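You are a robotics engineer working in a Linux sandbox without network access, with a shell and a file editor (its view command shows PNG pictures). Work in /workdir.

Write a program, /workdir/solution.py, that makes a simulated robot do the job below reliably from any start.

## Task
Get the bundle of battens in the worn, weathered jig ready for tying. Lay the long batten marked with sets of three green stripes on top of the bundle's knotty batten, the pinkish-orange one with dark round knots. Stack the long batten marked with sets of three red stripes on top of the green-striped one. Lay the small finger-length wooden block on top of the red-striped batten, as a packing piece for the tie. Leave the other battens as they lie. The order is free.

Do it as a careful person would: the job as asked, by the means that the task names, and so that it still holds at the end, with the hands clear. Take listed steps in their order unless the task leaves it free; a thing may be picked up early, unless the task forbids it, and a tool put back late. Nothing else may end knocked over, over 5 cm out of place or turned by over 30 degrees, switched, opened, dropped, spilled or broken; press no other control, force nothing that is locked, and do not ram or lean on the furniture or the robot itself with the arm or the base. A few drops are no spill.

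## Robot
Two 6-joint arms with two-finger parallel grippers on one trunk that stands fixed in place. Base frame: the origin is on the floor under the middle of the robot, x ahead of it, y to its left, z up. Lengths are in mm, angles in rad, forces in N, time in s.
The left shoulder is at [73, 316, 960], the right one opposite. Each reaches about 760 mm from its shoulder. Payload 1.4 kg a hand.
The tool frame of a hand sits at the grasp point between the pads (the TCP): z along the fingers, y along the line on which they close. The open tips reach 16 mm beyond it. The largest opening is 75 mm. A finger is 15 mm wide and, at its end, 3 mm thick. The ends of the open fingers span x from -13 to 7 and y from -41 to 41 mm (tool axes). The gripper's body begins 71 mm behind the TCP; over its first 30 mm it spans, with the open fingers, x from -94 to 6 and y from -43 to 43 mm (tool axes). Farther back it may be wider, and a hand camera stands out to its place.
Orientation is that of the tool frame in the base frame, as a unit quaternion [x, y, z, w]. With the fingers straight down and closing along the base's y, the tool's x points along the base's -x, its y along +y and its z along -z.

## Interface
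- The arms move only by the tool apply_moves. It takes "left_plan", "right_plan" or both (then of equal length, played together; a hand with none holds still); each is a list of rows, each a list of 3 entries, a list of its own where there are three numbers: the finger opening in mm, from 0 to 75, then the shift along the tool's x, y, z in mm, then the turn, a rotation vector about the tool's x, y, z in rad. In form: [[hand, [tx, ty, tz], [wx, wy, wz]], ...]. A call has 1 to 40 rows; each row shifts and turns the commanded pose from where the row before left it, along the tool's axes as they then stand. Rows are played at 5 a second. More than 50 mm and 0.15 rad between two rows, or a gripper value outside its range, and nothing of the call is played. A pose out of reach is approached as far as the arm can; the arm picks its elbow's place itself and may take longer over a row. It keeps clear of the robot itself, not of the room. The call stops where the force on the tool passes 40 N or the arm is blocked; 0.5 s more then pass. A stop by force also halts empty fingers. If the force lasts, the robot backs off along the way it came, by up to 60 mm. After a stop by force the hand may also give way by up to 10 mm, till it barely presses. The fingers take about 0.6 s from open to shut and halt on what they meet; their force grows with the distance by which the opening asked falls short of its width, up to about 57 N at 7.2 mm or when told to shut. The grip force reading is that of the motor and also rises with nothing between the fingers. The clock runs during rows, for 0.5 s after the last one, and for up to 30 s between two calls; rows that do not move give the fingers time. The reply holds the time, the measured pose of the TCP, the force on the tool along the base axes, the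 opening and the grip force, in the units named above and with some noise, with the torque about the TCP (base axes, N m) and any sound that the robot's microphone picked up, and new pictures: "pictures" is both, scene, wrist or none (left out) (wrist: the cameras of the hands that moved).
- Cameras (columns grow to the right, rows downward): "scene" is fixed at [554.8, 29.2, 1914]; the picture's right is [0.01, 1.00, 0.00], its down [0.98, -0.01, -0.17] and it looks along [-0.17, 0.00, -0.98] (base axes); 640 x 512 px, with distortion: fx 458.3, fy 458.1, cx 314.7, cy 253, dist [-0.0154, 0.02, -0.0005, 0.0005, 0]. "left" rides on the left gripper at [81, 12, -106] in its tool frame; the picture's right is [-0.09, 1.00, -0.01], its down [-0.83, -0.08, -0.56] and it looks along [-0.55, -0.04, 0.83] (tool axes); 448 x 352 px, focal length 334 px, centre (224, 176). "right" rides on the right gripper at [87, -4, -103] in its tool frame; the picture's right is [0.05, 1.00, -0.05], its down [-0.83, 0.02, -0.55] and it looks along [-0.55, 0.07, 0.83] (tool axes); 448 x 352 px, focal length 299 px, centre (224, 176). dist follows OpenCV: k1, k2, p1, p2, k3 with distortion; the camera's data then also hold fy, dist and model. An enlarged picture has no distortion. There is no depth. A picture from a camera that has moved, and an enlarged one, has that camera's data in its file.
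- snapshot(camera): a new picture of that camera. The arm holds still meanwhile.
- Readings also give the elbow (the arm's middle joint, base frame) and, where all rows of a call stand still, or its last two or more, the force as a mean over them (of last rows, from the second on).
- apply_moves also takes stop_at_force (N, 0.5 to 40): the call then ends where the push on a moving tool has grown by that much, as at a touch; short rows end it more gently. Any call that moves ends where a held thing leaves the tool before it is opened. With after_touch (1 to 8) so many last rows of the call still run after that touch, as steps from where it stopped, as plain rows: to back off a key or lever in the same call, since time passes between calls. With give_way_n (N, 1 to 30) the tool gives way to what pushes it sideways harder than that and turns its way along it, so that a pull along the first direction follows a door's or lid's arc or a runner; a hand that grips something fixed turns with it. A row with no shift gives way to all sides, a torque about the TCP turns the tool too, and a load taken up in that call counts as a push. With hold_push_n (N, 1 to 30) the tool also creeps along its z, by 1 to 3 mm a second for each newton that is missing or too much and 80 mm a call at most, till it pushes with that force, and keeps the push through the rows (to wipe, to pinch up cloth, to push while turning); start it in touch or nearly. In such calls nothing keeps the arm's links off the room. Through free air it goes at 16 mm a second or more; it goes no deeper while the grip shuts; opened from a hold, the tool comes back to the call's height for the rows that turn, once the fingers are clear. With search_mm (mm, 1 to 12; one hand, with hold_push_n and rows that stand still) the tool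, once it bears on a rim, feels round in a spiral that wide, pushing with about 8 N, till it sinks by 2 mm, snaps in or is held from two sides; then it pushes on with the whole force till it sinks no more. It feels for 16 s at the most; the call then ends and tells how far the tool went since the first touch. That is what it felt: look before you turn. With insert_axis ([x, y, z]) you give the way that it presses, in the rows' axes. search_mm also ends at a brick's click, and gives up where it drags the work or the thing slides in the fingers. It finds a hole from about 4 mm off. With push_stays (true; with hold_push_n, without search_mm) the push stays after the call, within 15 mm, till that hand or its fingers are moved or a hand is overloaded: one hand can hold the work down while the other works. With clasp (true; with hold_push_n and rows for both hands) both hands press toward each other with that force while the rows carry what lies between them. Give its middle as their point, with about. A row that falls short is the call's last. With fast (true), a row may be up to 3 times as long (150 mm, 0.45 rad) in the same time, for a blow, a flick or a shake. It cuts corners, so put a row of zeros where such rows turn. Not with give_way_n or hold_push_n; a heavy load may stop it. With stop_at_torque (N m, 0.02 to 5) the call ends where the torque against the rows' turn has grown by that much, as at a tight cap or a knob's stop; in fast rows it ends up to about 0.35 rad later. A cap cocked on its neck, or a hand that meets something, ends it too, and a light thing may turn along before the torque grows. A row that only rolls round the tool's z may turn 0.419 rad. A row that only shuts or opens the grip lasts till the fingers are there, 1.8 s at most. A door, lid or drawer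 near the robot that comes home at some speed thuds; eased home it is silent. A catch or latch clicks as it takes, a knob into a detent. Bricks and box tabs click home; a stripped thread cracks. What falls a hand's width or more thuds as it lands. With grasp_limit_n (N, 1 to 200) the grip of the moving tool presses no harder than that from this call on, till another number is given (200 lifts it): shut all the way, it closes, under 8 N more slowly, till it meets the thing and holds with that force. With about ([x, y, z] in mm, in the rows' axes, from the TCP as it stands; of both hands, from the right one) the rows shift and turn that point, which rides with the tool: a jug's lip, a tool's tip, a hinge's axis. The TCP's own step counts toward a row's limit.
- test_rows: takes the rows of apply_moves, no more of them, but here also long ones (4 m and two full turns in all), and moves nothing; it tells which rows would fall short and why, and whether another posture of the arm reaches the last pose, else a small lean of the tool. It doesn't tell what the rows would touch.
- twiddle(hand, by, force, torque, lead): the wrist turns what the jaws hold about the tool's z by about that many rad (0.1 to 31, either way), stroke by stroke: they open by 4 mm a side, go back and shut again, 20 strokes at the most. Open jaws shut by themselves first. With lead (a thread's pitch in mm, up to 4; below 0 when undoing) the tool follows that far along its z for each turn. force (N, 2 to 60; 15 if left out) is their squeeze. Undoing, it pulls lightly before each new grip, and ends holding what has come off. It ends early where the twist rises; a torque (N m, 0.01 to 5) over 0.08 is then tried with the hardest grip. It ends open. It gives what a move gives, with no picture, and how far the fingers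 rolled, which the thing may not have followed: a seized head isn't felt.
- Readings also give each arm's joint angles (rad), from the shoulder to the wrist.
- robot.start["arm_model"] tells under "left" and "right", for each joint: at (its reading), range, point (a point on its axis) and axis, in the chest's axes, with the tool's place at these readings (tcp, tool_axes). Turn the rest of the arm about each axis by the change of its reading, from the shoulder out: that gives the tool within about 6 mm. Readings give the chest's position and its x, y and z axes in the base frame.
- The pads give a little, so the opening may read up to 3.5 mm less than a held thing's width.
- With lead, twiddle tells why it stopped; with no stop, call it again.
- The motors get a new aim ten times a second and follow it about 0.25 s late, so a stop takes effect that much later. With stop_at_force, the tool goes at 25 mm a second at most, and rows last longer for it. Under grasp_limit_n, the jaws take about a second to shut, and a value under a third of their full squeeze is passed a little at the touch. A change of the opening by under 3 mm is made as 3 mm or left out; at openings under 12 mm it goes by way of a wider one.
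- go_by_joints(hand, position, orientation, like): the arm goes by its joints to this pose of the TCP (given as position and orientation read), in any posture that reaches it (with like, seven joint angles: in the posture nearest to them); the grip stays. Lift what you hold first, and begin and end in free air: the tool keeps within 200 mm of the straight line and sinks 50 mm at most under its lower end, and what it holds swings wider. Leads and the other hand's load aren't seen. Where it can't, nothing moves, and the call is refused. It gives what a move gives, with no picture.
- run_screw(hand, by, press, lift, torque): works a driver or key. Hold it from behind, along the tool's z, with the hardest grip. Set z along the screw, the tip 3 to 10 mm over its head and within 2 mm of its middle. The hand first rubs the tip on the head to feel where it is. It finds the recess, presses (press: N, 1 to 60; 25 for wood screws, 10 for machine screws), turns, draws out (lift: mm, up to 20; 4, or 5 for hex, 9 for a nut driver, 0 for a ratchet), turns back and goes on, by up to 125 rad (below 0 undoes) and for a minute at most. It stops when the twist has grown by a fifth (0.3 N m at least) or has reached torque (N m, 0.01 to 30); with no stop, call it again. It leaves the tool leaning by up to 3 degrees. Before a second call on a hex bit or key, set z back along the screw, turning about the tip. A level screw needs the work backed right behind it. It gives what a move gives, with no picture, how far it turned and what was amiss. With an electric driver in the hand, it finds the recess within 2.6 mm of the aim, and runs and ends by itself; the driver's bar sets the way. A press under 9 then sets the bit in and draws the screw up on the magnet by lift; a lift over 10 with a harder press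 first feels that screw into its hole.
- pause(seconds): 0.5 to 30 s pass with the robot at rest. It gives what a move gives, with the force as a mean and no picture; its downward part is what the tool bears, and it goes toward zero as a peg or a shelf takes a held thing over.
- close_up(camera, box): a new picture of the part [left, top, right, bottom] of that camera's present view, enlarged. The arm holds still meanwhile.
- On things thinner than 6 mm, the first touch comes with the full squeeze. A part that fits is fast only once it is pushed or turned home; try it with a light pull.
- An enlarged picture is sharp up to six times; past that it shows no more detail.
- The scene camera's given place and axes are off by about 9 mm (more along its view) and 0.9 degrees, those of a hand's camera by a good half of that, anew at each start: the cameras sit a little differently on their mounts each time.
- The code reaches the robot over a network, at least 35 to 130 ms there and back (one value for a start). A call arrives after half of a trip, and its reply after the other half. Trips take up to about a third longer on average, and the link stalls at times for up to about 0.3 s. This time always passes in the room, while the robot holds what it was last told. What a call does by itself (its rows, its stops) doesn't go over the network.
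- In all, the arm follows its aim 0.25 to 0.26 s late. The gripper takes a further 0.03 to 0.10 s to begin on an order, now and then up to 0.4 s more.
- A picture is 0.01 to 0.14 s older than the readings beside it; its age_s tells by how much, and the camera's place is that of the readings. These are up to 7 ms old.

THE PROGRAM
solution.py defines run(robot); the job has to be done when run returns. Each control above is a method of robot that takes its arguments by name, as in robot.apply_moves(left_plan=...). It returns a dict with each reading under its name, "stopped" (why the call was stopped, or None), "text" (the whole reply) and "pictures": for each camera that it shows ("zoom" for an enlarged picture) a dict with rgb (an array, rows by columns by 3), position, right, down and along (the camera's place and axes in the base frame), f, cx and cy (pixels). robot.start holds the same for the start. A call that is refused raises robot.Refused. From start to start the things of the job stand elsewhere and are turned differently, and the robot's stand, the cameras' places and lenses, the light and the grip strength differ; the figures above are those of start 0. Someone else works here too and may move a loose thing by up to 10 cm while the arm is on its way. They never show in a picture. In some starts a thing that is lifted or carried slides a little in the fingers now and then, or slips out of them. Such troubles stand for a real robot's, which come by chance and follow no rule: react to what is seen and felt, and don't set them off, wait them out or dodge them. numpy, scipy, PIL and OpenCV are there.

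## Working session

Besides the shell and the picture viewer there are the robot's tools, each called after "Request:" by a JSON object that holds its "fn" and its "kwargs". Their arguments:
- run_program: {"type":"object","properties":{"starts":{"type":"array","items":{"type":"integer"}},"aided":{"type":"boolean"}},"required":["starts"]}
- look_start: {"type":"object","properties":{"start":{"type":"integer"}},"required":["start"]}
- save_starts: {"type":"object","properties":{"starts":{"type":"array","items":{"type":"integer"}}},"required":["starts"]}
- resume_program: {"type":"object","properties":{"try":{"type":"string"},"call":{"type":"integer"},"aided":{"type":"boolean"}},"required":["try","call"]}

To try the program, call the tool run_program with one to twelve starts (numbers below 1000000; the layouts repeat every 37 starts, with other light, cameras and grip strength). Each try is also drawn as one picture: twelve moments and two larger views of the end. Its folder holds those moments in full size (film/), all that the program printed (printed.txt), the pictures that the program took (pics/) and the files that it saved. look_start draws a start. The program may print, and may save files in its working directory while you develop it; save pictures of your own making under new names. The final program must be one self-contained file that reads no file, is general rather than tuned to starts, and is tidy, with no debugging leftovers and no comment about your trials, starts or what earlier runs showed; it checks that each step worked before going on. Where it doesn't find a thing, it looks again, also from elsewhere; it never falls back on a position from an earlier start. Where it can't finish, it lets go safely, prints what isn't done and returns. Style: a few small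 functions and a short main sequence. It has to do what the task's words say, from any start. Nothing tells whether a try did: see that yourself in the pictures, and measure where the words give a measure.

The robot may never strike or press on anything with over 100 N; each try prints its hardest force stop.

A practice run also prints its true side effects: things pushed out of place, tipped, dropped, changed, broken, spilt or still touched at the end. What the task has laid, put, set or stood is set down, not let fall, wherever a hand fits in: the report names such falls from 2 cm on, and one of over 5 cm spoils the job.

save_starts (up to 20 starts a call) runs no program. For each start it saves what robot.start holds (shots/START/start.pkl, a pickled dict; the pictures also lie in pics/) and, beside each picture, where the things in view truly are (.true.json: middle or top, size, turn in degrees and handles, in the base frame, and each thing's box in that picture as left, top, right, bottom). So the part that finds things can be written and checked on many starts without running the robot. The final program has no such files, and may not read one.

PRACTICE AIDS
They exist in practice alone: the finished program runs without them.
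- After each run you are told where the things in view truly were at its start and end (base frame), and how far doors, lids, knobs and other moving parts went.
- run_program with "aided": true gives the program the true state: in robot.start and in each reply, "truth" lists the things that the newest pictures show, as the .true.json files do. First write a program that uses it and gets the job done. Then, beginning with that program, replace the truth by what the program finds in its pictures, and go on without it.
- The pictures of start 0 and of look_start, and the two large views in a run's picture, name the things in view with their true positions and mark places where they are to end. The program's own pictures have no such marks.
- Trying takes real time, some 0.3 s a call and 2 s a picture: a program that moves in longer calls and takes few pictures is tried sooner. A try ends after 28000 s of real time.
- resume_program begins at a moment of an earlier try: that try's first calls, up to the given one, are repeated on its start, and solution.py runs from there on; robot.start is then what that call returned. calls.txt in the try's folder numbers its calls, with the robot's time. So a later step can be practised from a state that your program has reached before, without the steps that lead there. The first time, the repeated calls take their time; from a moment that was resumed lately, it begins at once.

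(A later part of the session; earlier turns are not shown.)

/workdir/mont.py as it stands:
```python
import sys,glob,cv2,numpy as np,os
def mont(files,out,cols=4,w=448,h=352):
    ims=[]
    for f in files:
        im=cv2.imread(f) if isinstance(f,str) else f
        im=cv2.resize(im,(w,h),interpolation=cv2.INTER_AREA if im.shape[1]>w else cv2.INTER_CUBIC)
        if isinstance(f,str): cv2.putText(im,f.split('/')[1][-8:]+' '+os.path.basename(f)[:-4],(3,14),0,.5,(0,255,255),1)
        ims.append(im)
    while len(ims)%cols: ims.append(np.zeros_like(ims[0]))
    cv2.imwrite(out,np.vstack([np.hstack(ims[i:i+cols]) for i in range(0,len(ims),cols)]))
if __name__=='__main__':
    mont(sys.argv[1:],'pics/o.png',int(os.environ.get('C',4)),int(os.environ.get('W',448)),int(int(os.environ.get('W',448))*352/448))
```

```bash
cd /workdir && cat src/e_block.py src/f_main.py src/z_dev.py; cat lg.sh; cat build.sh; cat sub.py
```

```text
# ---------------------------------------------------------------- block

class Jig:
    """The bundle as the right hand measures it. Local axes: along, across and up from the bench under its end."""

    BOXES = np.array([[[-900, -17, 60], [-3, 82, 104]], [[-900, -17, 104], [-10, 17, 148]]])  # bundle, new layers

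    def __init__(self, hand, knotty):
        self.along, self.across = axes_of(knotty)
        self.axes = np.array([self.along, self.across, UP])
        self.origin = knotty[1] + SET_TO_END * self.along - self.BOXES[0, 1, 2] * UP
        turn = tool_frame(-self.across, 0, PITCH)
        self.aloft = within_reach(hand, self.at([110, 35, 180]), turn) - 15 * AHEAD, turn  # room to turn either way

    def at(self, local):
        return self.origin + local @ self.axes

    def local(self, points):
        return (points - self.origin) @ self.axes.T

    def clearance(self, points):
        """The least distance of these points from the bundle; below zero if one is inside it."""
        local = self.local(points)[..., None, :]
        beyond = np.maximum(self.BOXES[:, 0] - local, local - self.BOXES[:, 1])
        return (np.linalg.norm(beyond.clip(0), axis=-1) + beyond.max(-1).clip(None, 0)).min()

    def hides(self, points, eye):
        """Whether the bundle is in the way from the eye to each of the points, or nearly."""
        eye, rays = self.local(eye), (points - eye) @ self.axes.T
        crossings = np.sort((self.BOXES + [[-5], [5]] - eye) / (rays[..., None, None, :] + 1e-9), axis=-2)
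        return (crossings[..., 0, :].max(-1) < crossings[..., 1, :].min(-1)).any(-1)


def find_block(view, jig):
    """Middle on the bench, direction and length of the sharpest wood-coloured patch that may be (part of) the block."""
    us, vs = np.arange(-240, 560.0), np.arange(-170, 340.0)
    grid = np.stack(np.broadcast_arrays(us, vs[:, None], 0), -1)
    faces = []
    for level in (0, THICK):  # the block fills its footprint on the level of both its bottom and its top
        colours = np.logaddexp(top_view(view, jig.origin + level * UP, jig.along, us, vs), 3.5)
        wood = colours[..., 0] - colours[..., 2]
        faces.append(np.where(jig.hides(jig.at(grid) + level * UP, view["position"]), np.median(wood), wood))
    wood = cv2.GaussianBlur(np.minimum(*faces), (0, 0), 2)
    slope = np.hypot(*np.gradient(wood))
    best, found = 4.0, None
    for level in np.arange(0.1, wood.max(), 0.04):
        for outline in cv2.findContours(np.uint8(wood > level), cv2.RETR_EXTERNAL, cv2.CHAIN_APPROX_NONE)[0]:
            (column, row), size, angle = cv2.minAreaRect(outline)
            score = np.percentile(slope[outline[:, 0, 1], outline[:, 0, 0]], 25) * 2 * sum(size)
            if score > best and 18 < min(size) < WIDTH + 12 and max(size) < BLOCK_LENGTH + 14 and vs[0] + row > -68:
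                direction = turned(jig.along, angle + 90 * (size[1] > size[0]))
                best, found = score, (jig.at([us[0] + column, vs[0] + row, 0]), direction, max(size))
    return found


@functools.lru_cache
def gripper_points(opening):
    """Points all round the fingers, the body and the camera, in tool axes from the fingertips."""
    points = [(x, y, -back) for x, back in ((40, 135), (70, 130), (87, 119), (104, 108)) for y in (-23, 0, 23)]
    for back in np.arange(0, 200, 5.8):
        side = opening / 2 + np.interp(back, [0, 20, 66], [3, 5, 22]) if back < 86 else 43
        rear, front = np.interp(back, [0, 50, 70], [-5, -55, -94]), 105 if back > 110 else 6
        points += itertools.product(np.linspace(rear, 6, 10), (-side, side), [-back])
        points += itertools.product((rear, front), np.linspace(-0.55, 0.55, 5) * side, [-back])
    return np.array(points)


def within_reach(hand, point, turn):
    """The point, drawn toward the robot until the hand gets there; None if it never does."""
    points = (point - nearer * AHEAD for nearer in range(0, 240, 10))
    return next((point for point in points if hand.command_for(point + 3 * AHEAD, turn)), None)


def choose_way(hand, jig, options, room, cargo=np.zeros((1, 3))):
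    """Of options (cost, opening, turn, path), the best that is within reach and has this much room beside the bundle.

    Gives its opening, turn and way, or None. The way leads along the bundle, in along the fingers, and on by the path.
    """
    ranked = []
    for cost, opening, turn, path in options:
        shape = np.r_[turn.apply(gripper_points(opening)), cargo]
        clearance = jig.clearance(path[0] + shape)
        if clearance > room and jig.local(path)[:, 2].min() + shape[:, 2].min() > -4:
            ranked.append((cost + max(16 - clearance, 0) / 3, opening, turn, path, shape))
    for _, opening, turn, path, shape in sorted(ranked, key=lambda option: option[0]):
        back = path[0] - 45 * turn.apply(UP)
        if not all(hand.command_for(stop + 3 * AHEAD, turn) for stop in (path[0], back)):
            continue
        for run_in in range(0, 200, 25):
            way = [within_reach(hand, stop, turn) for stop in (back + run_in * jig.along, back, *path)]
            if any(stop is None for stop in way) or np.linalg.norm(way[-1] - path[-1]) > 55:
                break
            tips, tilts = between(jig.aloft, (way[0], turn), 12)
            swing = np.array([tip + tilt.apply(shape) for tip, tilt in zip(tips, tilts * turn.inv())])
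            slide = np.linspace(way[:-1], way[1:], 8)[..., None, :] + shape
            if jig.clearance(swing) > 20 and jig.clearance(slide) > room:
                print(f'way{opening}', (jig.axes @ (way[-1] - path[0])).round()[:2], round(_, 1), round(jig.clearance(path[0] + shape)), run_in, jig.local(path[0]).round(), 'hlp', (Rotation.from_matrix(jig.axes) * turn * Rotation.from_euler('x', np.pi)).as_euler('ZXY', degrees=True).round() * [1, 1, -1], 'low', jig.local(swing)[..., 2].min().round())  # DBG
                return opening, turn, way
    return None


def follow(hand, turn, way, **how):
    for point in way:
        move({hand: (point, turn)}, **how)


def withdraw(hand, jig, way=()):
    """Take the hand back this way, or else up, to its place over the free bench."""
    if way:
        follow(hand, hand.goal[1], way[-2::-1])
    else:
        rise(hand, jig.aloft[0][2])
    move({hand: jig.aloft})


def plan_look(hand, jig, near):
    """The way to see a spot from close above, or from beyond the bundle's end if it is by or under that; or None."""
    u, v, _ = jig.local(near)
    tucked = u < 70 and v < 160
    options = []
    for skew, lean, pitch in itertools.product((0, -20, 45), (0, 10, 20), (-20, -32, -45)):
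        turn = tool_frame(turned(jig.along if tucked else -jig.across, skew), lean, pitch)
        point = jig.at([72, v, 40]) if tucked else near + THICK * UP + turn.apply([25, 0, -70])
        options.append(((abs(skew) + lean - pitch) / 5, 75, turn, [point]))
    return choose_way(hand, jig, options, 8)


def inspect_block(hand, jig, near):
    """The block as seen from close to this spot, or None."""
    move({hand: jig.aloft})
    for _ in range(3):
        look = plan_look(hand, jig, near)
        if look is None:
            break
        opening, turn, way = look
        follow(hand, turn, way, opening=opening)
        found = find_block(hand.view(), jig)
        print('block', *(found and (jig.local(found[0])[:2], np.degrees(np.arctan2(*(jig.axes @ found[1])[1::-1])).round(), round(found[2])) or ()))  # DBG
        withdraw(hand, jig, way)
        if found is None or np.linalg.norm(found[0] - near) < 30 and found[2] > 45:
            return found
        near = found[0]
    return None


def block_guesses(hand, jig, near):
    """Where to look for the block: where it should be, wherever it seems to show from afar, then under the bundle."""
    if near is not None:
        yield near
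    park([hand])
    sightings = (find_block(view, jig) for view in search_views(hand, jig.at([150, 90, 0]), 300))
    yield from (found[0] for found in sightings if found)
    yield from jig.at([[-40, 0, 0], [-40, 70, 0]])


def plan_grasp(hand, jig, middle, direction):
    """The way to grip the block across its middle, or None."""
    options = []
    for sense, skew, lean, pitch in itertools.product((1, -1), (0, -15, 15), (0, -10, 10), (-40, -28, -15, 0, 15)):
        turn = tool_frame(turned(sense * direction, skew), lean, pitch)
        cost = abs(skew) / 20 + abs(lean) / 10 + abs(pitch - PITCH) / 25
        options.append((cost, BLOCK_OPENING, turn, [middle + (THICK - GRIP_DEPTH) * UP]))
    outline = itertools.product(np.linspace(-0.5, 0.5, 8) * BLOCK_LENGTH, (-WIDTH / 2, WIDTH / 2), (0, GRIP_DEPTH))
    return choose_way(hand, jig, options, 9, np.array(list(outline)) @ [direction, np.cross(UP, direction), UP])


def way_out(jig, point, first, then):
    """A path that begins at one height over a point, goes to another, out past the bundle and to the free bench."""
    u, v, _ = jig.local(point)
    return jig.at([[u, v, first], [u, v, then], [max(u, 30), v, then], FREE_SPOT + then * UP])


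def pinches(jig, middle, outward, length):
    """Options that take the block by its outer end, both fingers past its corners by a bite, and pull it out."""
    for skew, lean, pitch in itertools.product(range(-36, 37, 6), (-10, 0, 10), (26, 32, 36, 40)):
        inward = turned(-outward, skew)
        turn, aside = tool_frame(inward, lean, pitch), np.cross(UP, inward)
        height = max(-turn.apply(gripper_points(75))[:, 2].min(), 7)
        for bite, offset in itertools.product(range(8, 33, 3), (0, -6, 6)):
            point = middle + length / 2 * outward + (bite + abs(skew) / 4) * inward + (offset - skew / 3) * aside
            cost = ((32 - bite) / 8) ** 2 + (skew / 28) ** 2 + (lean / 12) ** 2 + abs(offset) / 4
            yield cost, 75, turn, way_out(jig, point, height, height + 4)


def strokes(jig, middle, outward, length):
    """Options for the shut fingertips: drag the block out by its top, or else push it some way by its inner end."""
    for heading, lean, pitch in itertools.product(range(-210, 31, 15), range(-60, 61, 12), range(-30, 31, 15)):
        turn, tilt = tool_frame(turned(jig.along, heading), lean, pitch), (lean / 40) ** 2 + (pitch / 40) ** 2
        for offset in (18 - length / 2, 0, length / 2 - 18) if tilt < 1 else ():  # only the very tips have grip
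            point = middle + offset * outward - 4 * jig.along
            yield tilt + abs(offset) / 20, 0, turn, way_out(jig, point, THICK + 9, THICK - PRESS_DEPTH)
        for push in (22, 40) if jig.local(middle)[1] > FREE_SPOT[1] else ():
            path = middle + np.outer(np.array([-14, push, -14]) - length / 2, outward) + 8 * jig.along + 12 * UP
            yield 12 + tilt / 2 - push / 15, 0, turn, np.vstack([path, path[0] + 70 * jig.along + 25 * UP])


def draw_out(hand, jig, middle, direction, length):
    """Pull, drag or push the block toward the free bench."""
    block = middle, direction * np.copysign(1, direction @ jig.along), length
    options = [*pinches(jig, *block), *strokes(jig, *block)]
    opening, turn, way = first_found((choose_way(hand, jig, options, room) for room in (1, -3)), "a way to the block")
    follow(hand, turn, way[:2], opening=opening, speed=25)
    follow(hand, turn, way[2:3], speed=6)
    settle([hand], 2, rounds=1)  # the hand may be touching the bundle, which it must not push
    hand.view()  # DBG
    if opening:
        grip([hand])
        print('pinched', hand.gap)  # DBG
    follow(hand, turn, way[3:], speed=8)
    if opening:
        set_down([hand])
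    hand.view()  # DBG
    hand.relax()
    withdraw(hand, jig)


def close_on(hand, point, turn):
    """Slide the open fingers down beside the block and grip it."""
    for back, speed in ((30, 25), (0, 8)):
        move({hand: (point - back * turn.apply(UP), turn)}, opening=BLOCK_OPENING, speed=speed)
        settle([hand], 2)
    hand.view()  # DBG
    grip([hand])
    hand.relax()
    print('gap', hand.gap)  # DBG


def take_block(hand, jig, turn, way):
    """Go to the block, look that it is still there, grip it and lift it."""
    move({hand: jig.aloft}, opening=75)
    follow(hand, turn, way[:2])
    found = find_block(hand.view(), jig)
    error = (found[0] - way[2]) * [1, 1, 0] if found else np.inf
    print('relook', error, found and found[2])  # DBG
    if np.linalg.norm(error) > 20:
        raise Failed("the block is no longer where it was")
    close_on(hand, way[2] + error, turn)
    withdraw(hand, jig, way)


def carry_block(hand, point, heading, pitch):
    """Set the held block down along a batten: the fingertips at this point, the hand pitched as it took it."""
    for height, speed, tolerance in ((20, 25, 2), (7, 4, 0.9)):
        check_hold([hand])
        reach([hand], [point + height * UP], heading, pitch, speed=speed)
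        settle([hand], tolerance)
    check_hold([hand])
    hand.view()  # DBG
    set_down([hand])
    reach([hand], [hand.tip - 40 * hand.turn.apply(UP)], heading, pitch, speed=10)


def find_seat(hand, near, heading):
    """The middle of the red stripes near this point, as seen from above; None if they are covered."""
    for height in (50, 80):
        hover([hand], [near], heading, height)
        found = read_stripes(hand.view(), "red", near, heading)
        if found:
            print('seat', hand.side, found[0] - near)  # DBG
            return found[0]
    return None


def lay_block(hands, jig, red):
    """Draw the block out until it can be gripped, and lay it on the nearest red stripes until it covers them."""
    hand, seat, along, near = hands[1], red[1], axes_of(red)[0], None
    park(hands)
    for _ in range(2 * ATTEMPTS):
        seat = find_seat(hand, seat, along)
        if seat is None:
            return
        block = first_found((inspect_block(hand, jig, guess) for guess in block_guesses(hand, jig, near)), "the block")
        grasp = plan_grasp(hand, jig, *block[:2])
        near = None if grasp else jig.at(FREE_SPOT)
        if grasp:
            _, turn, way = grasp
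            take_block(hand, jig, turn, way)
            carry_block(hand, seat + (THICK - GRIP_DEPTH) * UP, along, tilts_of(turn)[1])
        else:
            draw_out(hand, jig, *block)
    raise Failed("the block does not lie on the red-striped batten")


@contextlib.contextmanager
def past_post(hand, line):
    """Take the left hand round the jig's tall post to the right end of a line, and back afterwards. Gives its pitch."""
    along, across = axes_of(line)
    pitch = np.interp(line[1] @ LEFT, [-150, -40], [-35, -17])  # the farther it reaches over, the flatter it lies
    detour = line + np.outer([120, -40], along) + 60 * across
    stops = np.array([line[0], *detour, line[1]]) + 45 * UP
    route = [{hand: (stop, frame_for([hand], [stop], -along, pitch))} for stop in stops]
    for goal in route:
        move(goal, opening=0)
    try:
        yield pitch
    finally:
        move(route.pop(), speed=10)
        for goal in reversed(route):
            move(goal, opening=0, speed=25)


def sight_handover(hands, red):
    """Where the left hand finds the stripes that the right hand will lay the block on; None if it cannot get there."""
    park(hands)
    with contextlib.suppress(Failed), past_post(hands[0], red):
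        return find_seat(hands[0], red[1], -axes_of(red)[0])
    return None


def centre_block(hands, seat, handover):
    """With the left hand, move the block from the handover on to its seat, turning round so as to lay it square."""
    hand, line, middle = hands[0], np.array([seat, handover]), handover + THICK / 2 * UP
    along, across = axes_of(line)
    park(hands)
    with past_post(hand, line) as pitch:
        close_on(hand, middle, frame_for([hand], [middle], -along, pitch))
        height = (hand.tip - handover) @ UP
    for heading in (-across, along):
        reach([hand], [hand.goal[0]], heading, pitch, speed=25)
    carry_block(hand, seat + height * UP, along, pitch)


def place_block(hands, jig, red, handover):
    """Bring the block from hand to hand until it covers the stripes in the middle of the red batten."""
    for _ in range(ATTEMPTS):
        park(hands)
        seat = find_seat(hands[0], red[0], axes_of(red)[0])
        if seat is None:
            return
        lay_block(hands, jig, red)
        if handover is None:
            print("The block lies near the red-striped batten's end, where the left hand cannot take it on.")
            return
        centre_block(hands, seat, handover)
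    raise Failed("the block does not stay on the red-striped batten")


# ---------------------------------------------------------------- job

def persist(step, hands, *details):
    """Do a step; after a mishap begin it anew. Every step first lets go safely and parks the hands."""
    for _ in range(ATTEMPTS):
        try:
            return step(hands, *details)
        except Failed as mishap:
            print(f"{step.__name__}: {mishap}")
    raise Failed(f"{step.__name__} was given up")


def run(robot):
    hands = Hand(robot, "left"), Hand(robot, "right")
    undone = ["green-striped batten on the knotty one", "red-striped batten on the green one", "block on the red one"]
    try:
        knotty = persist(survey, hands)
        green = persist(lay_batten, hands, "green", knotty)
        undone.pop(0)
        red = persist(lay_batten, hands, "red", green)
        undone.pop(0)
        handover = persist(sight_handover, hands, red)
        persist(place_block, hands, Jig(hands[1], knotty), red, handover)
    except Failed:
        print("Not done:", "; ".join(undone))
    with contextlib.suppress(Failed):
        persist(park, hands)
# ---- development harness
import pickle, traceback
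np.set_printoptions(precision=1, suppress=True, linewidth=200)
_run = run; _move = move; _view = Hand.view; VIEWS = []; _scene = scene_view
_shoot = Hand.shoot
def _v(self):
    v = _shoot(self); VIEWS.append(dict(self.view(v), side=self.side, tip=self.tip, turn=self.turn.as_quat(), gap=self.gap)); print('view', len(VIEWS) - 1, self.side); return v
Hand.shoot = _v
def scene_view(*a):
    v = _scene(*a); VIEWS.append(dict(v, side='scene')); print('view', len(VIEWS) - 1, 'scene'); return v
def move(goals, **k):
    import sys
    f = sys._getframe(1); names = []
    while f and f.f_code.co_name != 'run': names.append(f.f_code.co_name); f = f.f_back
    try: _move(goals, **k)
    finally:
        print('  mv', '<'.join(names[:3]), *[f"| {h.side[0]} {goals[h][0].round()} e{h.tip - goals[h][0]} r{np.degrees((h.turn * goals[h][1].inv()).as_rotvec())} t{h.trim[:3].round()} ln{np.degrees(np.arcsin(goals[h][1].as_matrix()[2, 1])):.0f} g{h.gap}" for h in goals])
def run(robot):
    import io, contextlib
    out = io.StringIO()
    try:
        with contextlib.redirect_stdout(out): _run(robot)
    except Exception: out.write(traceback.format_exc()); print('EXC', traceback.format_exc()[-100:])
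    open('log.txt', 'w').write(out.getvalue()); pickle.dump(VIEWS, open('views.pkl', 'wb'))

BLOCK_ONLY = False
if BLOCK_ONLY:
    def _run(robot):
        hands = Hand(robot, "left"), Hand(robot, "right"); hand = hands[1]
        jig = Jig(hand, persist(survey, hands)); park(hands); near = None
        for _ in range(4):
            block = first_found((inspect_block(hand, jig, guess) for guess in block_guesses(hand, jig, near)), "the block")
            if plan_grasp(hand, jig, *block[:2]): break
            draw_out(hand, jig, *block); near = jig.at(FREE_SPOT)
#!/bin/bash
# lg.sh RUN [starts]: short log
r=$1; shift
ds="$@"; [ -z "$ds" ] && ds=$(ls -d runs/${r}_start* | sed 's/.*start//' | sort -n)
for s in $ds; do echo "== $s: $(sed 's/  mv .*//' runs/${r}_start$s/log.txt | grep -vE "^(${X:-cal|twist|knot}| |$)" | awk '/^view/{v=$2;next}{printf "%s:%s; ", v, substr($0,1,170)}' | tr -s ' ' | sed 's/error //g; s/ False//g')" | cut -c1-${N:-700}; done
#!/bin/bash
cd /workdir
if [ "$1" = final ]; then cat src/[a-y]_*.py | grep -v '# DBG' > solution.py; else cat src/*.py > solution.py; fi
python -c "import solution" && wc -l solution.py
def sub(f,a,b):
    f='/workdir/src/'+f; s=open(f).read(); assert s.count(a)==1,(f,a,s.count(a)); open(f,'w').write(s.replace(a,b))
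def setdef(f,name,text):
    "replace top-level def name by text (may hold several defs, or be empty)"
    import re
    f='/workdir/src/'+f; s=open(f).read(); a=s.index(f'def {name}(');  b=s.index('\n\n\n',a)+3
    open(f,'w').write(s[:a]+(text.strip('\n')+'\n\n\n' if text else '')+s[b:])
```

```bash
cd /workdir && ls runs/045_start323; cut -c1-260 runs/045_start323/log.txt | head -150
```

```text
calls.txt
film
film.png
log.txt
pics
printed.txt
solution.py
views.pkl
  mv rise<park<search_batten | r [ 397. -302.  956.] e[-1.2 -0.4 -4.5] r[-0.   0.8  0.1] t[0. 0. 0.] ln-0 g75.0
  mv rise<park<search_batten | r [ 397. -302.  986.] e[15.5 -0.2 -2.3] r[-0.  -3.9  0.1] t[0. 0. 0.] ln-0 g75.0
  mv stand_by<park<search_batten | l [330. 350. 995.] e[-2.3 -0.4 -1.5] r[-0.5  0.3  0.1] t[0. 0. 0.] ln0 g75.0 | r [ 330. -350.  995.] e[-0.8  0.5 -1.3] r[-0.1  0.5 -0.2] t[0. 0. 0.] ln0 g75.0
  mv stand_by<park<search_batten | l [170. 520. 995.] e[-0.4 -1.2 -1.2] r[0.2 0.4 0.1] t[0. 0. 0.] ln0 g75.0 | r [ 170. -520.  995.] e[-1.9  0.7 -0.8] r[-0.2  0.3 -0.3] t[0. 0. 0.] ln0 g75.0
view 0 scene
view 1 scene
  mv stand_by<search_batten<survey | l [330. 350. 995.] e[-3.   0.5 -1.2] r[-0.4  0.1 -0.3] t[0. 0. 0.] ln0 g75.0 | r [ 330. -350.  995.] e[-1.7 -0.  -1. ] r[ 0.4 -0.1 -0.1] t[0. 0. 0.] ln0 g75.0
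  mv reach<hover<measure_batten | l [481. 362. 990.] e[-0.7  0.5  2.4] r[-0.3 -0.4 -0.4] t[0. 0. 0.] ln-6 g75.0 | r [ 476. -175.  990.] e[-0.3 -2.9  2.4] r[ 0.  -0.4 -0.7] t[0. 0. 0.] ln-6 g75.0
view 2 left
view 3 right
  mv reach<hover<calibrate_cameras | l [410. 445. 965.] e[ 1.4 -2.  -2.8] r[-0.5  0.5  0.1] t[0. 0. 0.] ln0 g75.0 | r [415. -92. 988.] e[ 6.4  2.3 -0.2] r[ 0.5 -1.6  0.1] t[0. 0. 0.] ln0 g75.0
view 4 left
view 5 right
  mv reach<hover<calibrate_cameras | l [435. 445. 965.] e[-4.1  0.9  0.6] r[ 0.2  0.5 -0.3] t[0. 0. 0.] ln-4 g75.0 | r [440. -91. 988.] e[-3.4 -0.3  2. ] r[0.3 0.1 0. ] t[0. 0. 0.] ln-4 g75.0
view 6 left
view 7 right
  mv reach<hover<calibrate_cameras | l [505. 446. 965.] e[-4.4  1.3  2.1] r[ 0.3  0.3 -0.1] t[0. 0. 0.] ln-14 g75.0 | r [510. -91. 988.] e[-2.2  1.7  3.2] r[ 0.6 -0.1  0.1] t[0. 0. 0.] ln-14 g75.0
view 8 left
view 9 right
  mv reach<hover<calibrate_cameras | l [530. 446. 965.] e[-3.2  2.1  2.6] r[0.2 0.2 0. ] t[0. 0. 0.] ln-18 g75.0 | r [535. -91. 988.] e[-1.8  1.1  4. ] r[ 0.5 -0.2 -0.1] t[0. 0. 0.] ln-18 g75.0
view 10 left
view 11 right
cal left [-3.6 -4.2  6.3] [ 0.   0.1 -0.  -0.1]
cal right [-0.4 -5.7  2. ] [ 0.  0. -0. -0.]
  mv reach<hover<measure_batten | l [485. 386. 975.] e[ 3.  -0.  -2.2] r[-0.2 -0.4 -0.4] t[0. 0. 0.] ln-10 g75.0 | r [ 490. -151.  998.] e[ 1.4  0.5 -2.7] r[-0.4 -0.1 -0.1] t[0. 0. 0.] ln-10 g75.0
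view 12 left
view 13 right
  mv reach<hover<calibrate_wrists | l [ 490.  424. 1010.] e[-0.8 -1.7  1.6] r[0.3 0.  0.3] t[0. 0. 0.] ln-32 g75.0 | r [ 498. -113. 1036.] e[-0.7  1.1  2.7] r[ 0.6 -0.1  0.2] t[0. 0. 0.] ln-32 g75.0
view 14 left
view 15 right
  mv reach<hover<calibrate_wrists | l [490. 439. 955.] e[ 0.3 -3.6  3.3] r[-0.4 -0.5  0.2] t[0. 0. 0.] ln-24 g75.0 | r [498. -98. 981.] e[ 2.4 -1.6  4.7] r[ 0.1 -1.   0.1] t[0. 0. 0.] ln-24 g75.0
view 16 left
view 17 right
  mv reach<hover<calibrate_wrists | l [ 492.  351. 1010.] e[ 0.   0.1 -2.6] r[-0.1  0.  -0.3] t[0. 0. 0.] ln-16 g75.0 | r [ 499. -186. 1036.] e[ 0.7  0.5 -6.8] r[-0.3  0.7 -0.2] t[0. 0. 0.] ln-16 g75.0
view 18 left
view 19 right
  mv reach<hover<calibrate_wrists | l [491. 406. 955.] e[-0.3 -2.5  2.2] r[ 0.  -0.2 -0. ] t[0. 0. 0.] ln-8 g75.0 | r [ 499. -131.  981.] e[ 0.4 -0.7  3.1] r[ 0.  -0.9 -0. ] t[0. 0. 0.] ln-8 g75.0
view 20 left
view 21 right
twist [ 1.  -1.5 -3.   6.6  1.8 -2.7] 4.1 1.4
  mv reach<hover<measure_batten | l [485. 376. 985.] e[ 0.7  0.1 -6. ] r[-0.4  0.8 -0.2] t[0. 0. 0.] ln-8 g75.0 | r [ 491. -161. 1008.] e[-0.2 -0.7 -8.4] r[-0.7  0.9 -0.2] t[0. 0. 0.] ln-8 g75.0
view 22 left
view 23 right
  mv reach<hover<measure_batten | l [484. 403. 949.] e[ 1.  -2.4  2.6] r[-0.4 -0.6 -0.1] t[0. 0. 0.] ln0 g75.0 | r [ 469. -138.  959.] e[ 1.4 -2.3  6.7] r[-0.2 -1.   0. ] t[0. 0. 0.] ln0 g75.0
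view 24 left
view 25 right
  mv reach<hover<knot_search | l [439. 432. 983.] e[ 3.8  0.5 -3. ] r[-0.1 -0.2  0.2] t[0. 0. 0.] ln-0 g75.0
view 26 left
  mv reach<hover<knot_search | r [ 421. -109.  992.] e[ 0.8  1.3 -5.6] r[-0.1  0.5 -0.1] t[0. 0. 0.] ln-0 g75.0
view 27 right
  mv reach<hover<knot_search | r [ 466. -111.  992.] e[-1.1  2.   1.2] r[ 0.5 -0.4 -0.3] t[0. 0. 0.] ln-4 g75.0
view 28 right
knots [[-200.  -66.]
 [-152.  -62.]]
  mv reach<hover<find_knotty | l [417. 411. 923.] e[ 0.3  0.2 -2.7] r[-0.5  0.7 -0.1] t[0. 0. 0.] ln-0 g75.0 | r [ 404. -131.  932.] e[-0.3  0.3 -4.4] r[-0.8  0.2 -0.3] t[0. 0. 0.] ln-0 g75.0
view 29 left
view 30 right
knotty [418.8 452.7 880.9 417.5 -89.2 890. ]
  mv reach<hover<find_knotty | l [417. 411. 923.] e[-0.2  0.4 -2.8] r[-0.5  0.7 -0.1] t[0. 0. 0.] ln-0 g75.0 | r [ 416. -131.  932.] e[0.1 0.1 0.5] r[-0.3 -0.7 -0.4] t[0. 0. 0.] ln-0 g75.0
view 31 left
view 32 right
knotty [418.8 452.7 880.9 420.  -89.4 890. ]
  mv rise<park<search_batten | l [418. 393. 993.] e[-1.2 -0.2 -2.5] r[-0.6  0.6  0.1] t[0. 0. 0.] ln-0 g75.0
  mv rise<park<search_batten | r [ 415. -148.  995.] e[-0.5  0.4  0.4] r[-0.1 -0.6 -0.4] t[0. 0. 0.] ln-0 g75.0
  mv stand_by<park<search_batten | l [330. 350. 995.] e[ 2.2  2.4 -0.4] r[0.1 0.3 0.8] t[0. 0. 0.] ln0 g75.0 | r [ 330. -350.  995.] e[ 1.5  0.9 -2.8] r[0.3 0.4 0.2] t[0. 0. 0.] ln0 g75.0
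  mv stand_by<park<search_batten | l [170. 520. 995.] e[-0.5 -1.4 -1.1] r[-0.   0.3  0.3] t[0. 0. 0.] ln0 g75.0 | r [ 170. -520.  995.] e[-1.   1.3 -2.6] r[ 0.1  0.5 -0.4] t[0. 0. 0.] ln0 g75.0
view 33 scene
view 34 scene
  mv stand_by<search_batten<lay_batten | l [330. 350. 995.] e[-3.7 -0.3 -0.6] r[-0.3  0.3 -0.2] t[0. 0. 0.] ln0 g75.0 | r [ 330. -350.  995.] e[-2.5  1.  -1.6] r[ 0.1  0.1 -0.2] t[0. 0. 0.] ln0 g75.0
  mv reach<hover<measure_batten | l [479. 383. 965.] e[-0.7 -0.1  2.8] r[-0.3 -0.2 -0.5] t[0. 0. 0.] ln-2 g75.0 | r [ 476. -159.  965.] e[ 0.2 -2.1  2.3] r[-0.1 -0.7 -0.8] t[0. 0. 0.] ln-2 g75.0
view 35 left
view 36 right
  mv reach<hover<measure_batten | l [483. 403. 948.] e[-0.4 -2.5  3.7] r[-0.2 -0.3 -0. ] t[0. 0. 0.] ln0 g75.0 | r [ 464. -136.  957.] e[ 1.6 -0.9  4.9] r[ 0. -1. -0.] t[0. 0. 0.] ln0 g75.0
view 37 left
view 38 right
error green [65.2 45.5] [0.1 0.2]
  mv reach<take_batten<lay_batten | l [484. 445. 913.] e[ 1.1 -0.8  6.5] r[ 0.3 -0.5  0.1] t[0. 0. 0.] ln-0 g44.0 | r [465. -97. 922.] e[-0.6 -1.1  2.5] r[ 0.1 -0.1  0.1] t[0. 0. 0.] ln-0 g44.0
  mv shift<settle<take_batten | l [484. 445. 913.] e[-0.8 -0.8 -0.9] r[0.2 0.1 0.1] t[-1.  1. -5.] ln-0 g44.0 | r [465. -97. 922.] e[ 0.4 -1.   1.8] r[ 0.1 -0.4  0.1] t[ 0.  1. -2.] ln-0 g44.0
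  mv reach<take_batten<lay_batten | l [484. 452. 888.] e[ 2.2 -0.7  2.4] r[ 0.3 -0.2  0.1] t[-1.  1. -5.] ln-0 g44.0 | r [465. -90. 897.] e[2.6 1.4 3.3] r[ 0.4 -0.6  0.1] t[ 0.  1. -2.] ln-0 g44.0
  mv shift<settle<take_batten | l [484. 452. 888.] e[ 0.5 -0.1 -0.5] r[-0.2 -0.1  0.2] t[-2.  1. -6.] ln-0 g44.0 | r [465. -90. 897.] e[ 0.6  0.6 -0.5] r[ 0.2 -0.1 -0.3] t[-1. -0. -4.] ln-0 g44.0
  mv shift<grip<take_batten | l [484. 452. 888.] e[ 0.   0.  -1.6] r[-0.1  0.  -0.2] t[-2.  1. -6.] ln-0 g31.9 | r [465. -90. 897.] e[ 0.7  0.3 -0.5] r[ 0.2 -0.2 -0.2] t[-1. -0. -4.] ln-0 g31.9
gaps [31.9, 31.9] False
  mv reach<carry_batten<lay_batten | l [484. 452. 905.] e[-2.5 -2.  -1.1] r[-0.5  1.  -2.2] t[0. 0. 0.] ln0 g31.9 | r [466. -90. 916.] e[-1.6 -1.5  0.2] r[-0.1  0.4 -1.8] t[0. 0. 0.] ln0 g31.9
  mv reach<carry_batten<lay_batten | l [419. 452. 906.] e[ 9.9 -1.  -6.1] r[ 0.2 -0.9  0. ] t[0. 0. 0.] ln0 g31.9 | r [420. -89. 915.] e[ 5.  -0.1 -3.3] r[-0.3 -0.8  0.6] t[0. 0. 0.] ln0 g31.9
  mv shift<settle<carry_batten | l [419. 452. 906.] e[ 8.4 -1.  -5.1] r[-0.  -0.9 -0.1] t[-7.  1.  4.] ln0 g31.9 | r [420. -89. 915.] e[ 2.6 -0.2 -1.5] r[-0.4 -0.7  0.3] t[-4.  0.  2.] ln0 g31.9
  mv shift<settle<carry_batten | l [419. 452. 906.] e[ 7.  -1.3 -3.5] r[-0.1 -0.9 -0.2] t[-10.   1.   8.] ln0 g31.9 | r [420. -89. 915.] e[ 0.3 -1.1  1.5] r[-0.8 -0.3  0.2] t[-5.  0.  3.] ln0 g31.9
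  mv shift<settle<carry_batten | l [419. 452. 906.] e[ 6.2 -0.9 -1.6] r[-0.  -0.7 -0.3] t[-10.   2.  10.] ln0 g31.9 | r [420. -89. 915.] e[-1.  -0.9  1.3] r[-0.7  0.   0.1] t[-5.  1.  2.] ln0 g31.9
  mv shift<settle<carry_batten | l [419. 452. 906.] e[ 6.  -0.1  0.2] r[ 0.  -0.6 -0.4] t[-10.   3.  11.] ln0 g31.9 | r [420. -89. 915.] e[-1.7 -0.1  1.3] r[-0.6  0.2  0.1] t[-5.  2.  2.] ln0 g31.9
  mv shift<settle<carry_batten | l [419. 452. 906.] e[ 6.  -0.1  0.2] r[ 0.  -0.6 -0.4] t[-10.   3.  11.] ln0 g31.9 | r [420. -89. 915.] e[-1.6 -0.2  1.1] r[-0.6  0.2  0.1] t[-4.  2.  1.] ln0 g31.9
  mv reach<carry_batten<lay_batten | l [419. 452. 895.] e[6.5 1.3 8.5] r[ 0.4 -0.8 -0.3] t[-10.   3.  11.] ln0 g31.9 | r [420. -89. 904.] e[-0.7  0.6  5.5] r[-0.3 -0.   0.2] t[-4.  2.  1.] ln0 g31.9
  mv shift<settle<carry_batten | l [419. 452. 895.] e[7.5 1.8 5.7] r[ 0.5 -1.1 -0.4] t[-10.   2.   5.] ln0 g31.9 | r [420. -89. 904.] e[0.1 1.2 2.4] r[-0.2 -0.2  0.2] t[-3.  1. -3.] ln0 g31.9
  mv shift<settle<carry_batten | l [419. 452. 895.] e[7.5 1.6 2.3] r[ 0.7 -1.5 -0.3] t[-10.   1.   1.] ln0 g31.9 | r [420. -89. 904.] e[ 0.9  1.  -0.5] r[-0.2 -0.4  0.3] t[-3.  0. -5.] ln0 g31.9
  mv shift<settle<carry_batten | l [419. 452. 895.] e[7.7 1.1 1. ] r[ 0.6 -1.6 -0.3] t[-10.  -0.  -0.] ln0 g31.9 | r [420. -89. 904.] e[ 1.   0.5 -1.3] r[-0.2 -0.4  0.1] t[-4. -0. -5.] ln0 g31.9
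  mv shift<settle<carry_batten | l [419. 452. 895.] e[7.7 1.  1. ] r[ 0.6 -1.6 -0.3] t[-10.  -1.  -1.] ln0 g31.9 | r [420. -89. 904.] e[ 0.9  0.4 -1.2] r[-0.2 -0.4  0.1] t[-5. -1. -4.] ln0 g31.9
  mv shift<settle<carry_batten | l [419. 452. 895.] e[7.5 1.  0.3] r[ 0.7 -1.5 -0.3] t[-10.  -2.  -2.] ln0 g31.9 | r [420. -89. 904.] e[ 0.6  0.2 -1.2] r[-0.4 -0.3  0.2] t[-5. -1. -3.] ln0 g31.9
twist lean [-1.3  1.1 -0.2]
  mv shift<set_down<carry_batten | l [419. 452. 888.] e[ 6.5 -0.2 -1.1] r[ 0.5 -1.5 -0.3] t[-10.  -2.  -2.] ln0 g31.9 | r [420. -89. 897.] e[-0.9 -0.8 -0.4] r[-0.5 -0.2  0.2] t[-5. -1. -3.] ln0 g31.9
  mv shift<set_down<carry_batten | l [419. 452. 888.] e[ 0.4 -2.6 -2.3] r[ 0.  -0.3 -0.2] t[-10.  -2.  -2.] ln0 g45.9 | r [420. -89. 897.] e[-2.5  0.5 -0.5] r[-0.1  0.4  0.2] t[-5. -1. -3.] ln0 g45.9
  mv reach<carry_batten<lay_batten | l [419. 443. 922.] e[-0.9 -1.1 -6.4] r[-0.6  1.  -0.1] t[0. 0. 0.] ln0 g45.9 | r [420. -98. 931.] e[-2.   0.7 -7. ] r[-0.5  0.9 -0.1] t[0. 0. 0.] ln0 g45.9
  mv reach<hover<measure_batten | l [419. 408. 948.] e[-1.2 -1.3 -6.2] r[-0.4  0.9 -0.1] t[0. 0. 0.] ln0 g75.0 | r [ 420. -134.  957.] e[-0.3 -0.2 -7.9] r[-0.7  0.8 -0.2] t[0. 0. 0.] ln0 g74.8
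view 39 left
view 40 right
error green [ 8.4 -2.5] [0.8 0.3]
  mv reach<take_batten<lay_batten | l [427. 443. 914.] e[ 1.7 -0.6  5.6] r[ 0.3 -0.6  0.4] t[0. 0. 0.] ln0 g44.0 | r [417. -97. 923.] e[0.3 0.  5.1] r[ 0.5 -0.7  0.2] t[0. 0. 0.] ln0 g43.7
  mv shift<settle<take_batten | l [427. 443. 914.] e[ 0.3 -0.8  0. ] r[ 0.3 -0.  -0. ] t[-1.  0. -4.] ln0 g44.0 | r [417. -97. 923.] e[-1.  -0.4 -2.1] r[-0.   0.3 -0.2] t[-0. -0. -4.] ln0 g43.7
  mv reach<take_batten<lay_batten | l [427. 450. 889.] e[ 1.2 -1.3  1.5] r[ 0.5 -0.2 -0.1] t[-1.  0. -4.] ln0 g44.0 | r [418. -90. 897.] e[1.2 1.  2.4] r[ 0.3 -0.2 -0.2] t[-0. -0. -4.] ln0 g43.7
  mv shift<grip<take_batten | l [427. 450. 889.] e[-0.4 -1.6  1. ] r[0.4 0.2 0.2] t[-1.  0. -4.] ln0 g31.9 | r [418. -90. 897.] e[0.2 0.5 1.1] r[ 0.2 -0.   0.4] t[-0. -0. -4.] ln0 g31.9
gaps [31.9, 31.9] False
  mv reach<carry_batten<lay_batten | l [427. 448. 908.] e[ 0.1 -0.7 -3.1] r[ 0.   0.6 -1.3] t[0. 0. 0.] ln-0 g31.9 | r [418. -89. 916.] e[-1.2 -0.4 -4.5] r[ 0.2  0.4 -0.8] t[0. 0. 0.] ln-0 g31.9
  mv reach<carry_batten<lay_batten | l [415. 450. 906.] e[13.3 -2.6 -1.5] r[ 0.3 -1.6 -0.8] t[0. 0. 0.] ln-0 g31.9 | r [421. -87. 915.] e[ 0.1 -3.4  0.9] r[-0.4 -0.9 -0.3] t[0. 0. 0.] ln-0 g31.9
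  mv shift<settle<carry_batten | l [415. 450. 906.] e[12.8 -1.8 -1.5] r[ 0.4 -2.4 -0.6] t[-9.  2.  1.] ln-0 g31.9 | r [421. -87. 915.] e[ 2.1 -2.5  1.3] r[-0.8 -0.9  0. ] t[-0.  2. -1.] ln-0 g31.9
  mv shift<settle<carry_batten | l [415. 450. 906.] e[12.1 -1.1 -1.9] r[ 0.5 -2.2 -0.7] t[-10.   3.   2.] ln-0 g31.9 | r [421. -87. 915.] e[ 1.4 -1.4  1.3] r[-1.  -0.4  0.1] t[-2.  4. -2.] ln-0 g31.9
  mv shift<settle<carry_batten | l [415. 450. 906.] e[11.7  0.  -0.4] r[ 0.4 -2.1 -0.7] t[-10.   4.   3.] ln-0 g31.9 | r [421. -87. 915.] e[ 0.3 -0.   1.2] r[-0.9 -0.3  0.1] t[-3.  5. -2.] ln-0 g31.9
  mv shift<settle<carry_batten | l [415. 450. 906.] e[11.7  0.  -0.4] r[ 0.4 -2.1 -0.7] t[-10.   4.   4.] ln-0 g31.9 | r [421. -87. 915.] e[0.3 0.1 1.1] r[-0.9 -0.3  0.1] t[-3.  5. -3.] ln-0 g31.9
  mv shift<settle<carry_batten | l [415. 450. 906.] e[11.6  0.1 -0.2] r[ 0.5 -2.1 -0.7] t[-10.   4.   4.] ln-0 g31.9 | r [421. -87. 915.] e[0.2 0.1 1.2] r[-0.9 -0.3  0.1] t[-3.  5. -4.] ln-0 g31.9
lay_batten: a hand is held up
  mv shift<let_go<park | l [415. 450. 881.] e[11.9  3.5 12.4] r[ 1.  -2.7 -0.5] t[-10.   4.   4.] ln-0 g31.9 | r [421. -87. 890.] e[0.4 2.6 8.7] r[-0.1 -0.6 -0.2] t[-3.  5. -4.] ln-0 g31.9
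  mv shift<let_go<park | l [415. 450. 856.] e[13.8  4.2 34.2] r[ 1.4 -3.8 -0.4] t[-10.   4.   4.] ln-0 g31.9 | r [421. -87. 865.] e[ 1.3  2.9 31.2] r[ 0.4 -1.6 -0.3] t[-3.  5. -4.] ln-0 g31.9
  mv let_go<park<search_batten | l [428. 455. 890.] e[-2.   1.9  8.3] r[0.3 0.  0. ] t[-10.   4.   4.] ln-4 g59.9 | r [422. -84. 896.] e[-3.1  0.8 -1.4] r[-0.3  0.7  0. ] t[-3.  5. -4.] ln-2 g59.9
  mv rise<park<search_batten | l [423. 429. 976.] e[-0.8 -0.5 -5. ] r[-0.3  0.9 -0.1] t[0. 0. 0.] ln-4 g59.9
  mv rise<park<search_batten | l [423. 429. 986.] e[-0.  -0.7 -1.8] r[-0.1  0.4 -0. ] t[0. 0. 0.] ln-4 g59.9
  mv rise<park<search_batten | r [ 421. -108.  983.] e[-0.3 -0.6 -7. ] r[-0.4  0.6 -0.2] t[0. 0. 0.] ln-2 g59.9
  mv rise<park<search_batten | r [ 421. -108.  993.] e[ 0.1 -0.4 -3.1] r[-0.2  0.  -0.1] t[0. 0. 0.] ln-2 g59.9
  mv stand_by<park<search_batten | l [330. 350. 995.] e[ 3.2  2.4 -0.5] r[ 0.6 -0.   0.7] t[0. 0. 0.] ln0 g59.9 | r [ 330. -350.  995.] e[ 0.5  0.6 -3.3] r[0.3 0.3 0.6] t[0. 0. 0.] ln0 g59.9
  mv stand_by<park<search_batten | l [170. 520. 995.] e[-0.4 -2.6 -0.6] r[ 0.4  0.2 -0.2] t[0. 0. 0.] ln0 g59.9 | r [ 170. -520.  995.] e[-2.2  0.8 -3.1] r[-0.   0.4 -0.1] t[0. 0. 0.] ln0 g59.9
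view 41 scene
view 42 scene
  mv stand_by<search_batten<lay_batten | l [330. 350. 995.] e[-2.8 -1.8 -1.3] r[-0.3  0.4 -0.2] t[0. 0. 0.] ln0 g59.9 | r [ 330. -350.  995.] e[-3.1 -0.1 -3. ] r[ 0.5  0.3 -0.1] t[0. 0. 0.] ln0 g59.9
  mv reach<hover<measure_batten | l [426. 389. 965.] e[ 0.3 -2.7  0.6] r[-0.2 -0.1 -0.7] t[0. 0. 0.] ln0 g75.0 | r [ 442. -153.  965.] e[-0.1 -2.5  1.6] r[-0.2 -0.6 -0.5] t[0. 0. 0.] ln0 g74.8
view 43 left
view 44 right
  mv reach<hover<measure_batten | l [430. 412. 948.] e[ 1.5 -1.6  5.3] r[ 0.3 -0.7  0.2] t[0. 0. 0.] ln0 g75.0 | r [ 426. -130.  957.] e[-0.8 -1.  -5.3] r[-0.3  0.7 -0.1] t[0. 0. 0.] ln0 g74.8
view 45 left
view 46 right
error green [11.5  3.3] [-0.3  0.7]
  mv reach<take_batten<lay_batten | l [430. 452. 913.] e[ 1.1 -1.8  3.6] r[ 0.2 -0.   0.2] t[0. 0. 0.] ln-0 g44.0 | r [423. -90. 923.] e[0.4 0.3 4.4] r[ 0.7 -0.7 -0.1] t[0. 0. 0.] ln-0 g43.7
  mv shift<settle<take_batten | l [430. 452. 913.] e[ 0.9 -0.6  1.8] r[ 0.3 -0.1  0.2] t[-1.  1. -3.] ln-0 g44.0 | r [423. -90. 923.] e[-1.1 -0.8 -1.9] r[-0.1  0.1 -0. ] t[-0. -0. -3.] ln-0 g43.7
  mv reach<take_batten<lay_batten | l [430. 458. 888.] e[ 0.8 -0.3  3.6] r[ 0.5 -0.5  0.1] t[-1.  1. -3.] ln-0 g44.0 | r [423. -83. 898.] e[0.8 0.3 2.2] r[ 0.  -0.4  0.1] t[-0. -0. -3.] ln-0 g43.7
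  mv shift<settle<take_batten | l [430. 458. 888.] e[-0.1 -0.  -0.4] r[-0.  -0.1 -0.3] t[-1.  1. -5.] ln-0 g44.0 | r [423. -83. 898.] e[ 0.2 -0.1  0.3] r[ 0.1 -0.1 -0.1] t[-1. -0. -5.] ln-0 g43.7
  mv shift<grip<take_batten | l [430. 458. 888.] e[-1.  -0.1 -0.8] r[ 0.   0.1 -0.1] t[-1.  1. -5.] ln-0 g31.9 | r [423. -83. 898.] e[-0.2 -0.4 -0.4] r[ 0.  -0.1  0.4] t[-1. -0. -5.] ln-0 g31.9
gaps [31.9, 31.9] False
  mv reach<carry_batten<lay_batten | l [429. 458. 905.] e[-0.3 -0.4 -5.6] r[-0.1  0.7 -0.7] t[0. 0. 0.] ln0 g31.9 | r [423. -84. 916.] e[-1.6 -0.8 -6.8] r[ 0.   0.5 -0.2] t[0. 0. 0.] ln0 g31.9
  mv reach<carry_batten<lay_batten | l [419. 453. 906.] e[ 9.   2.7 -5.6] r[ 0.3 -0.8 -0.5] t[0. 0. 0.] ln0 g31.9 | r [420. -89. 915.] e[ 2.2  2.1 -4.4] r[ 0.1 -0.4 -0.1] t[0. 0. 0.] ln0 g31.9
  mv shift<settle<carry_batten | l [419. 453. 906.] e[ 7.9  2.3 -4. ] r[ 0.5 -1.3 -0.4] t[-6. -2.  4.] ln0 g31.9 | r [420. -89. 915.] e[ 2.   0.8 -2.2] r[-0.  -0.7  0.1] t[-2. -1.  3.] ln0 g31.9
  mv shift<settle<carry_batten | l [419. 453. 906.] e[ 7.3  0.5 -2.3] r[ 0.6 -1.2 -0.5] t[-10.  -4.   7.] ln0 g31.9 | r [420. -89. 915.] e[0.5 0.1 0.7] r[-0.2 -0.2  0.1] t[-3. -2.  5.] ln0 g31.9
  mv shift<settle<carry_batten | l [419. 453. 906.] e[ 6.9  0.6 -1.9] r[ 0.6 -1.2 -0.4] t[-10.  -4.   8.] ln0 g31.9 | r [420. -89. 915.] e[-0.4 -0.4  1.6] r[-0.2 -0.1  0.2] t[-3. -2.  4.] ln0 g31.9
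  mv shift<settle<carry_batten | l [419. 453. 906.] e[ 7.   0.3 -2. ] r[ 0.5 -1.3 -0.6] t[-10.  -4.  10.] ln0 g31.9 | r [420. -89. 915.] e[-0.3 -0.3  1.6] r[-0.2 -0.1  0.2] t[-3. -2.  3.] ln0 g31.9
  mv shift<settle<carry_batten | l [419. 453. 906.] e[ 7.2 -0.8 -1.9] r[ 0.6 -1.2 -0.5] t[-10.  -4.  11.] ln0 g31.9 | r [420. -89. 915.] e[-0.5 -0.4  1.5] r[-0.3  0.   0.2] t[-3. -2.  2.] ln0 g31.9
  mv reach<carry_batten<lay_batten | l [419. 453. 895.] e[6.8 0.9 6.5] r[ 0.9 -1.2 -0.5] t[-10.  -4.  11.] ln0 g31.9 | r [420. -89. 904.] e[-0.5 -0.2  4.2] r[-0.1  0.1  0.2] t[-3. -2.  2.] ln0 g31.9
  mv shift<settle<carry_batten | l [419. 453. 895.] e[7.3 0.7 6.2] r[ 1.  -1.3 -0.5] t[-10.  -5.   7.] ln0 g31.9 | r [420. -89. 904.] e[ 0.3 -0.1  3.9] r[-0.1 -0.1  0.2] t[-3. -1. -1.] ln0 g31.9
```

View /workdir/runs/045_start323/film.png

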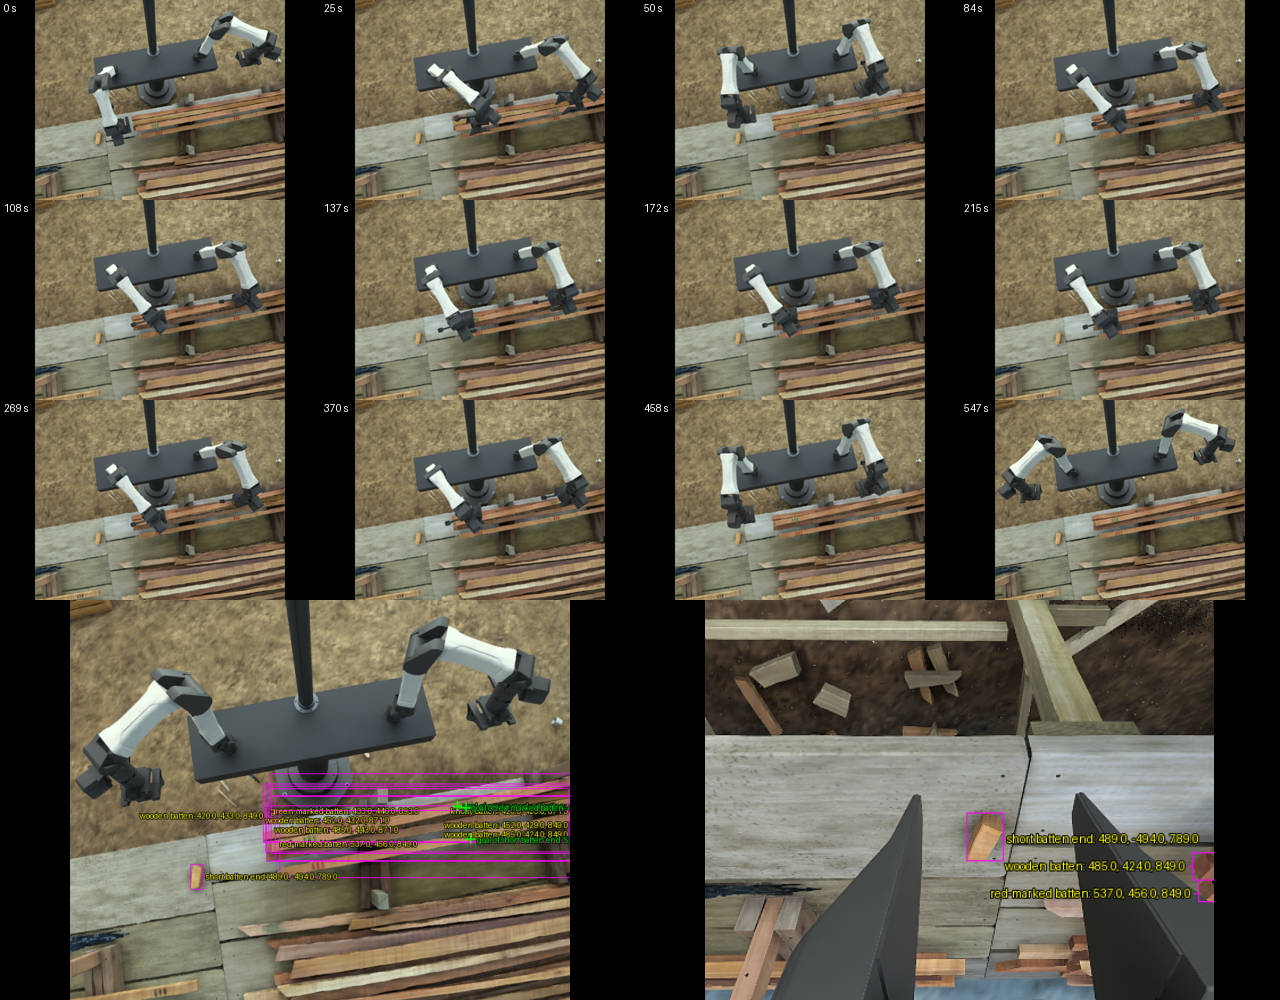

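```bash
cd /workdir && cat t2.py; python t2.py 045_start323:29,30,31,32,39,40; cat runs/045_start323/printed.txt | head; ls shots | tr '\n' ' '
```

```text
import pickle,sys,cv2
from mont import mont
ims=[]
for a in sys.argv[1:]:
    r,ks=a.split(':'); V=pickle.load(open(f'runs/{r.replace("_","_start")}/views.pkl','rb'))
    for k in ks.split(','):
        im=V[int(k)]['rgb'][...,::-1].copy(); cv2.putText(im,f'{r}:{k}',(3,14),0,.5,(0,255,255),1); ims.append(im)
mont(ims,'pics/o.png',min(4,len(ims)))
0 1 10 100 101 102 103 104 105 106 107 108 109 11 110 111 112 113 114 115 116 117 118 119 12 120 121 122 123 124 125 126 127 128 129 13 130 131 132 133 134 135 136 137 138 139 14 140 141 142 143 144 145 146 15 150 151 153 16 165 17 174 18 181 182 187 188 19 2 20 202 21 218 219 22 225 23 24 25 255 26 262 27 28 285 29 292 299 3 30 31 32 33 34 35 36 37 38 4 40 42 43 46 5 51 52 53 55 56 57 58 59 6 60 61 62 63 64 65 66 67 69 7 70 71 72 73 74 75 76 77 78 79 8 80 81 82 83 84 85 86 87 88 89 9 90 91 92 93 94 95 96 97 98 99 Traceback (most recent call last):
  File "/workdir/t2.py", line 5, in <module>
    r,ks=a.split(':'); V=pickle.load(open(f'runs/{r.replace("_","_start")}/views.pkl','rb'))
                                     ~~~~^^^^^^^^^^^^^^^^^^^^^^^^^^^^^^^^^^^^^^^^^^^^^^^^^^
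FileNotFoundError: [Errno 2] No such file or directory: 'runs/045_startstart323/views.pkl'
```

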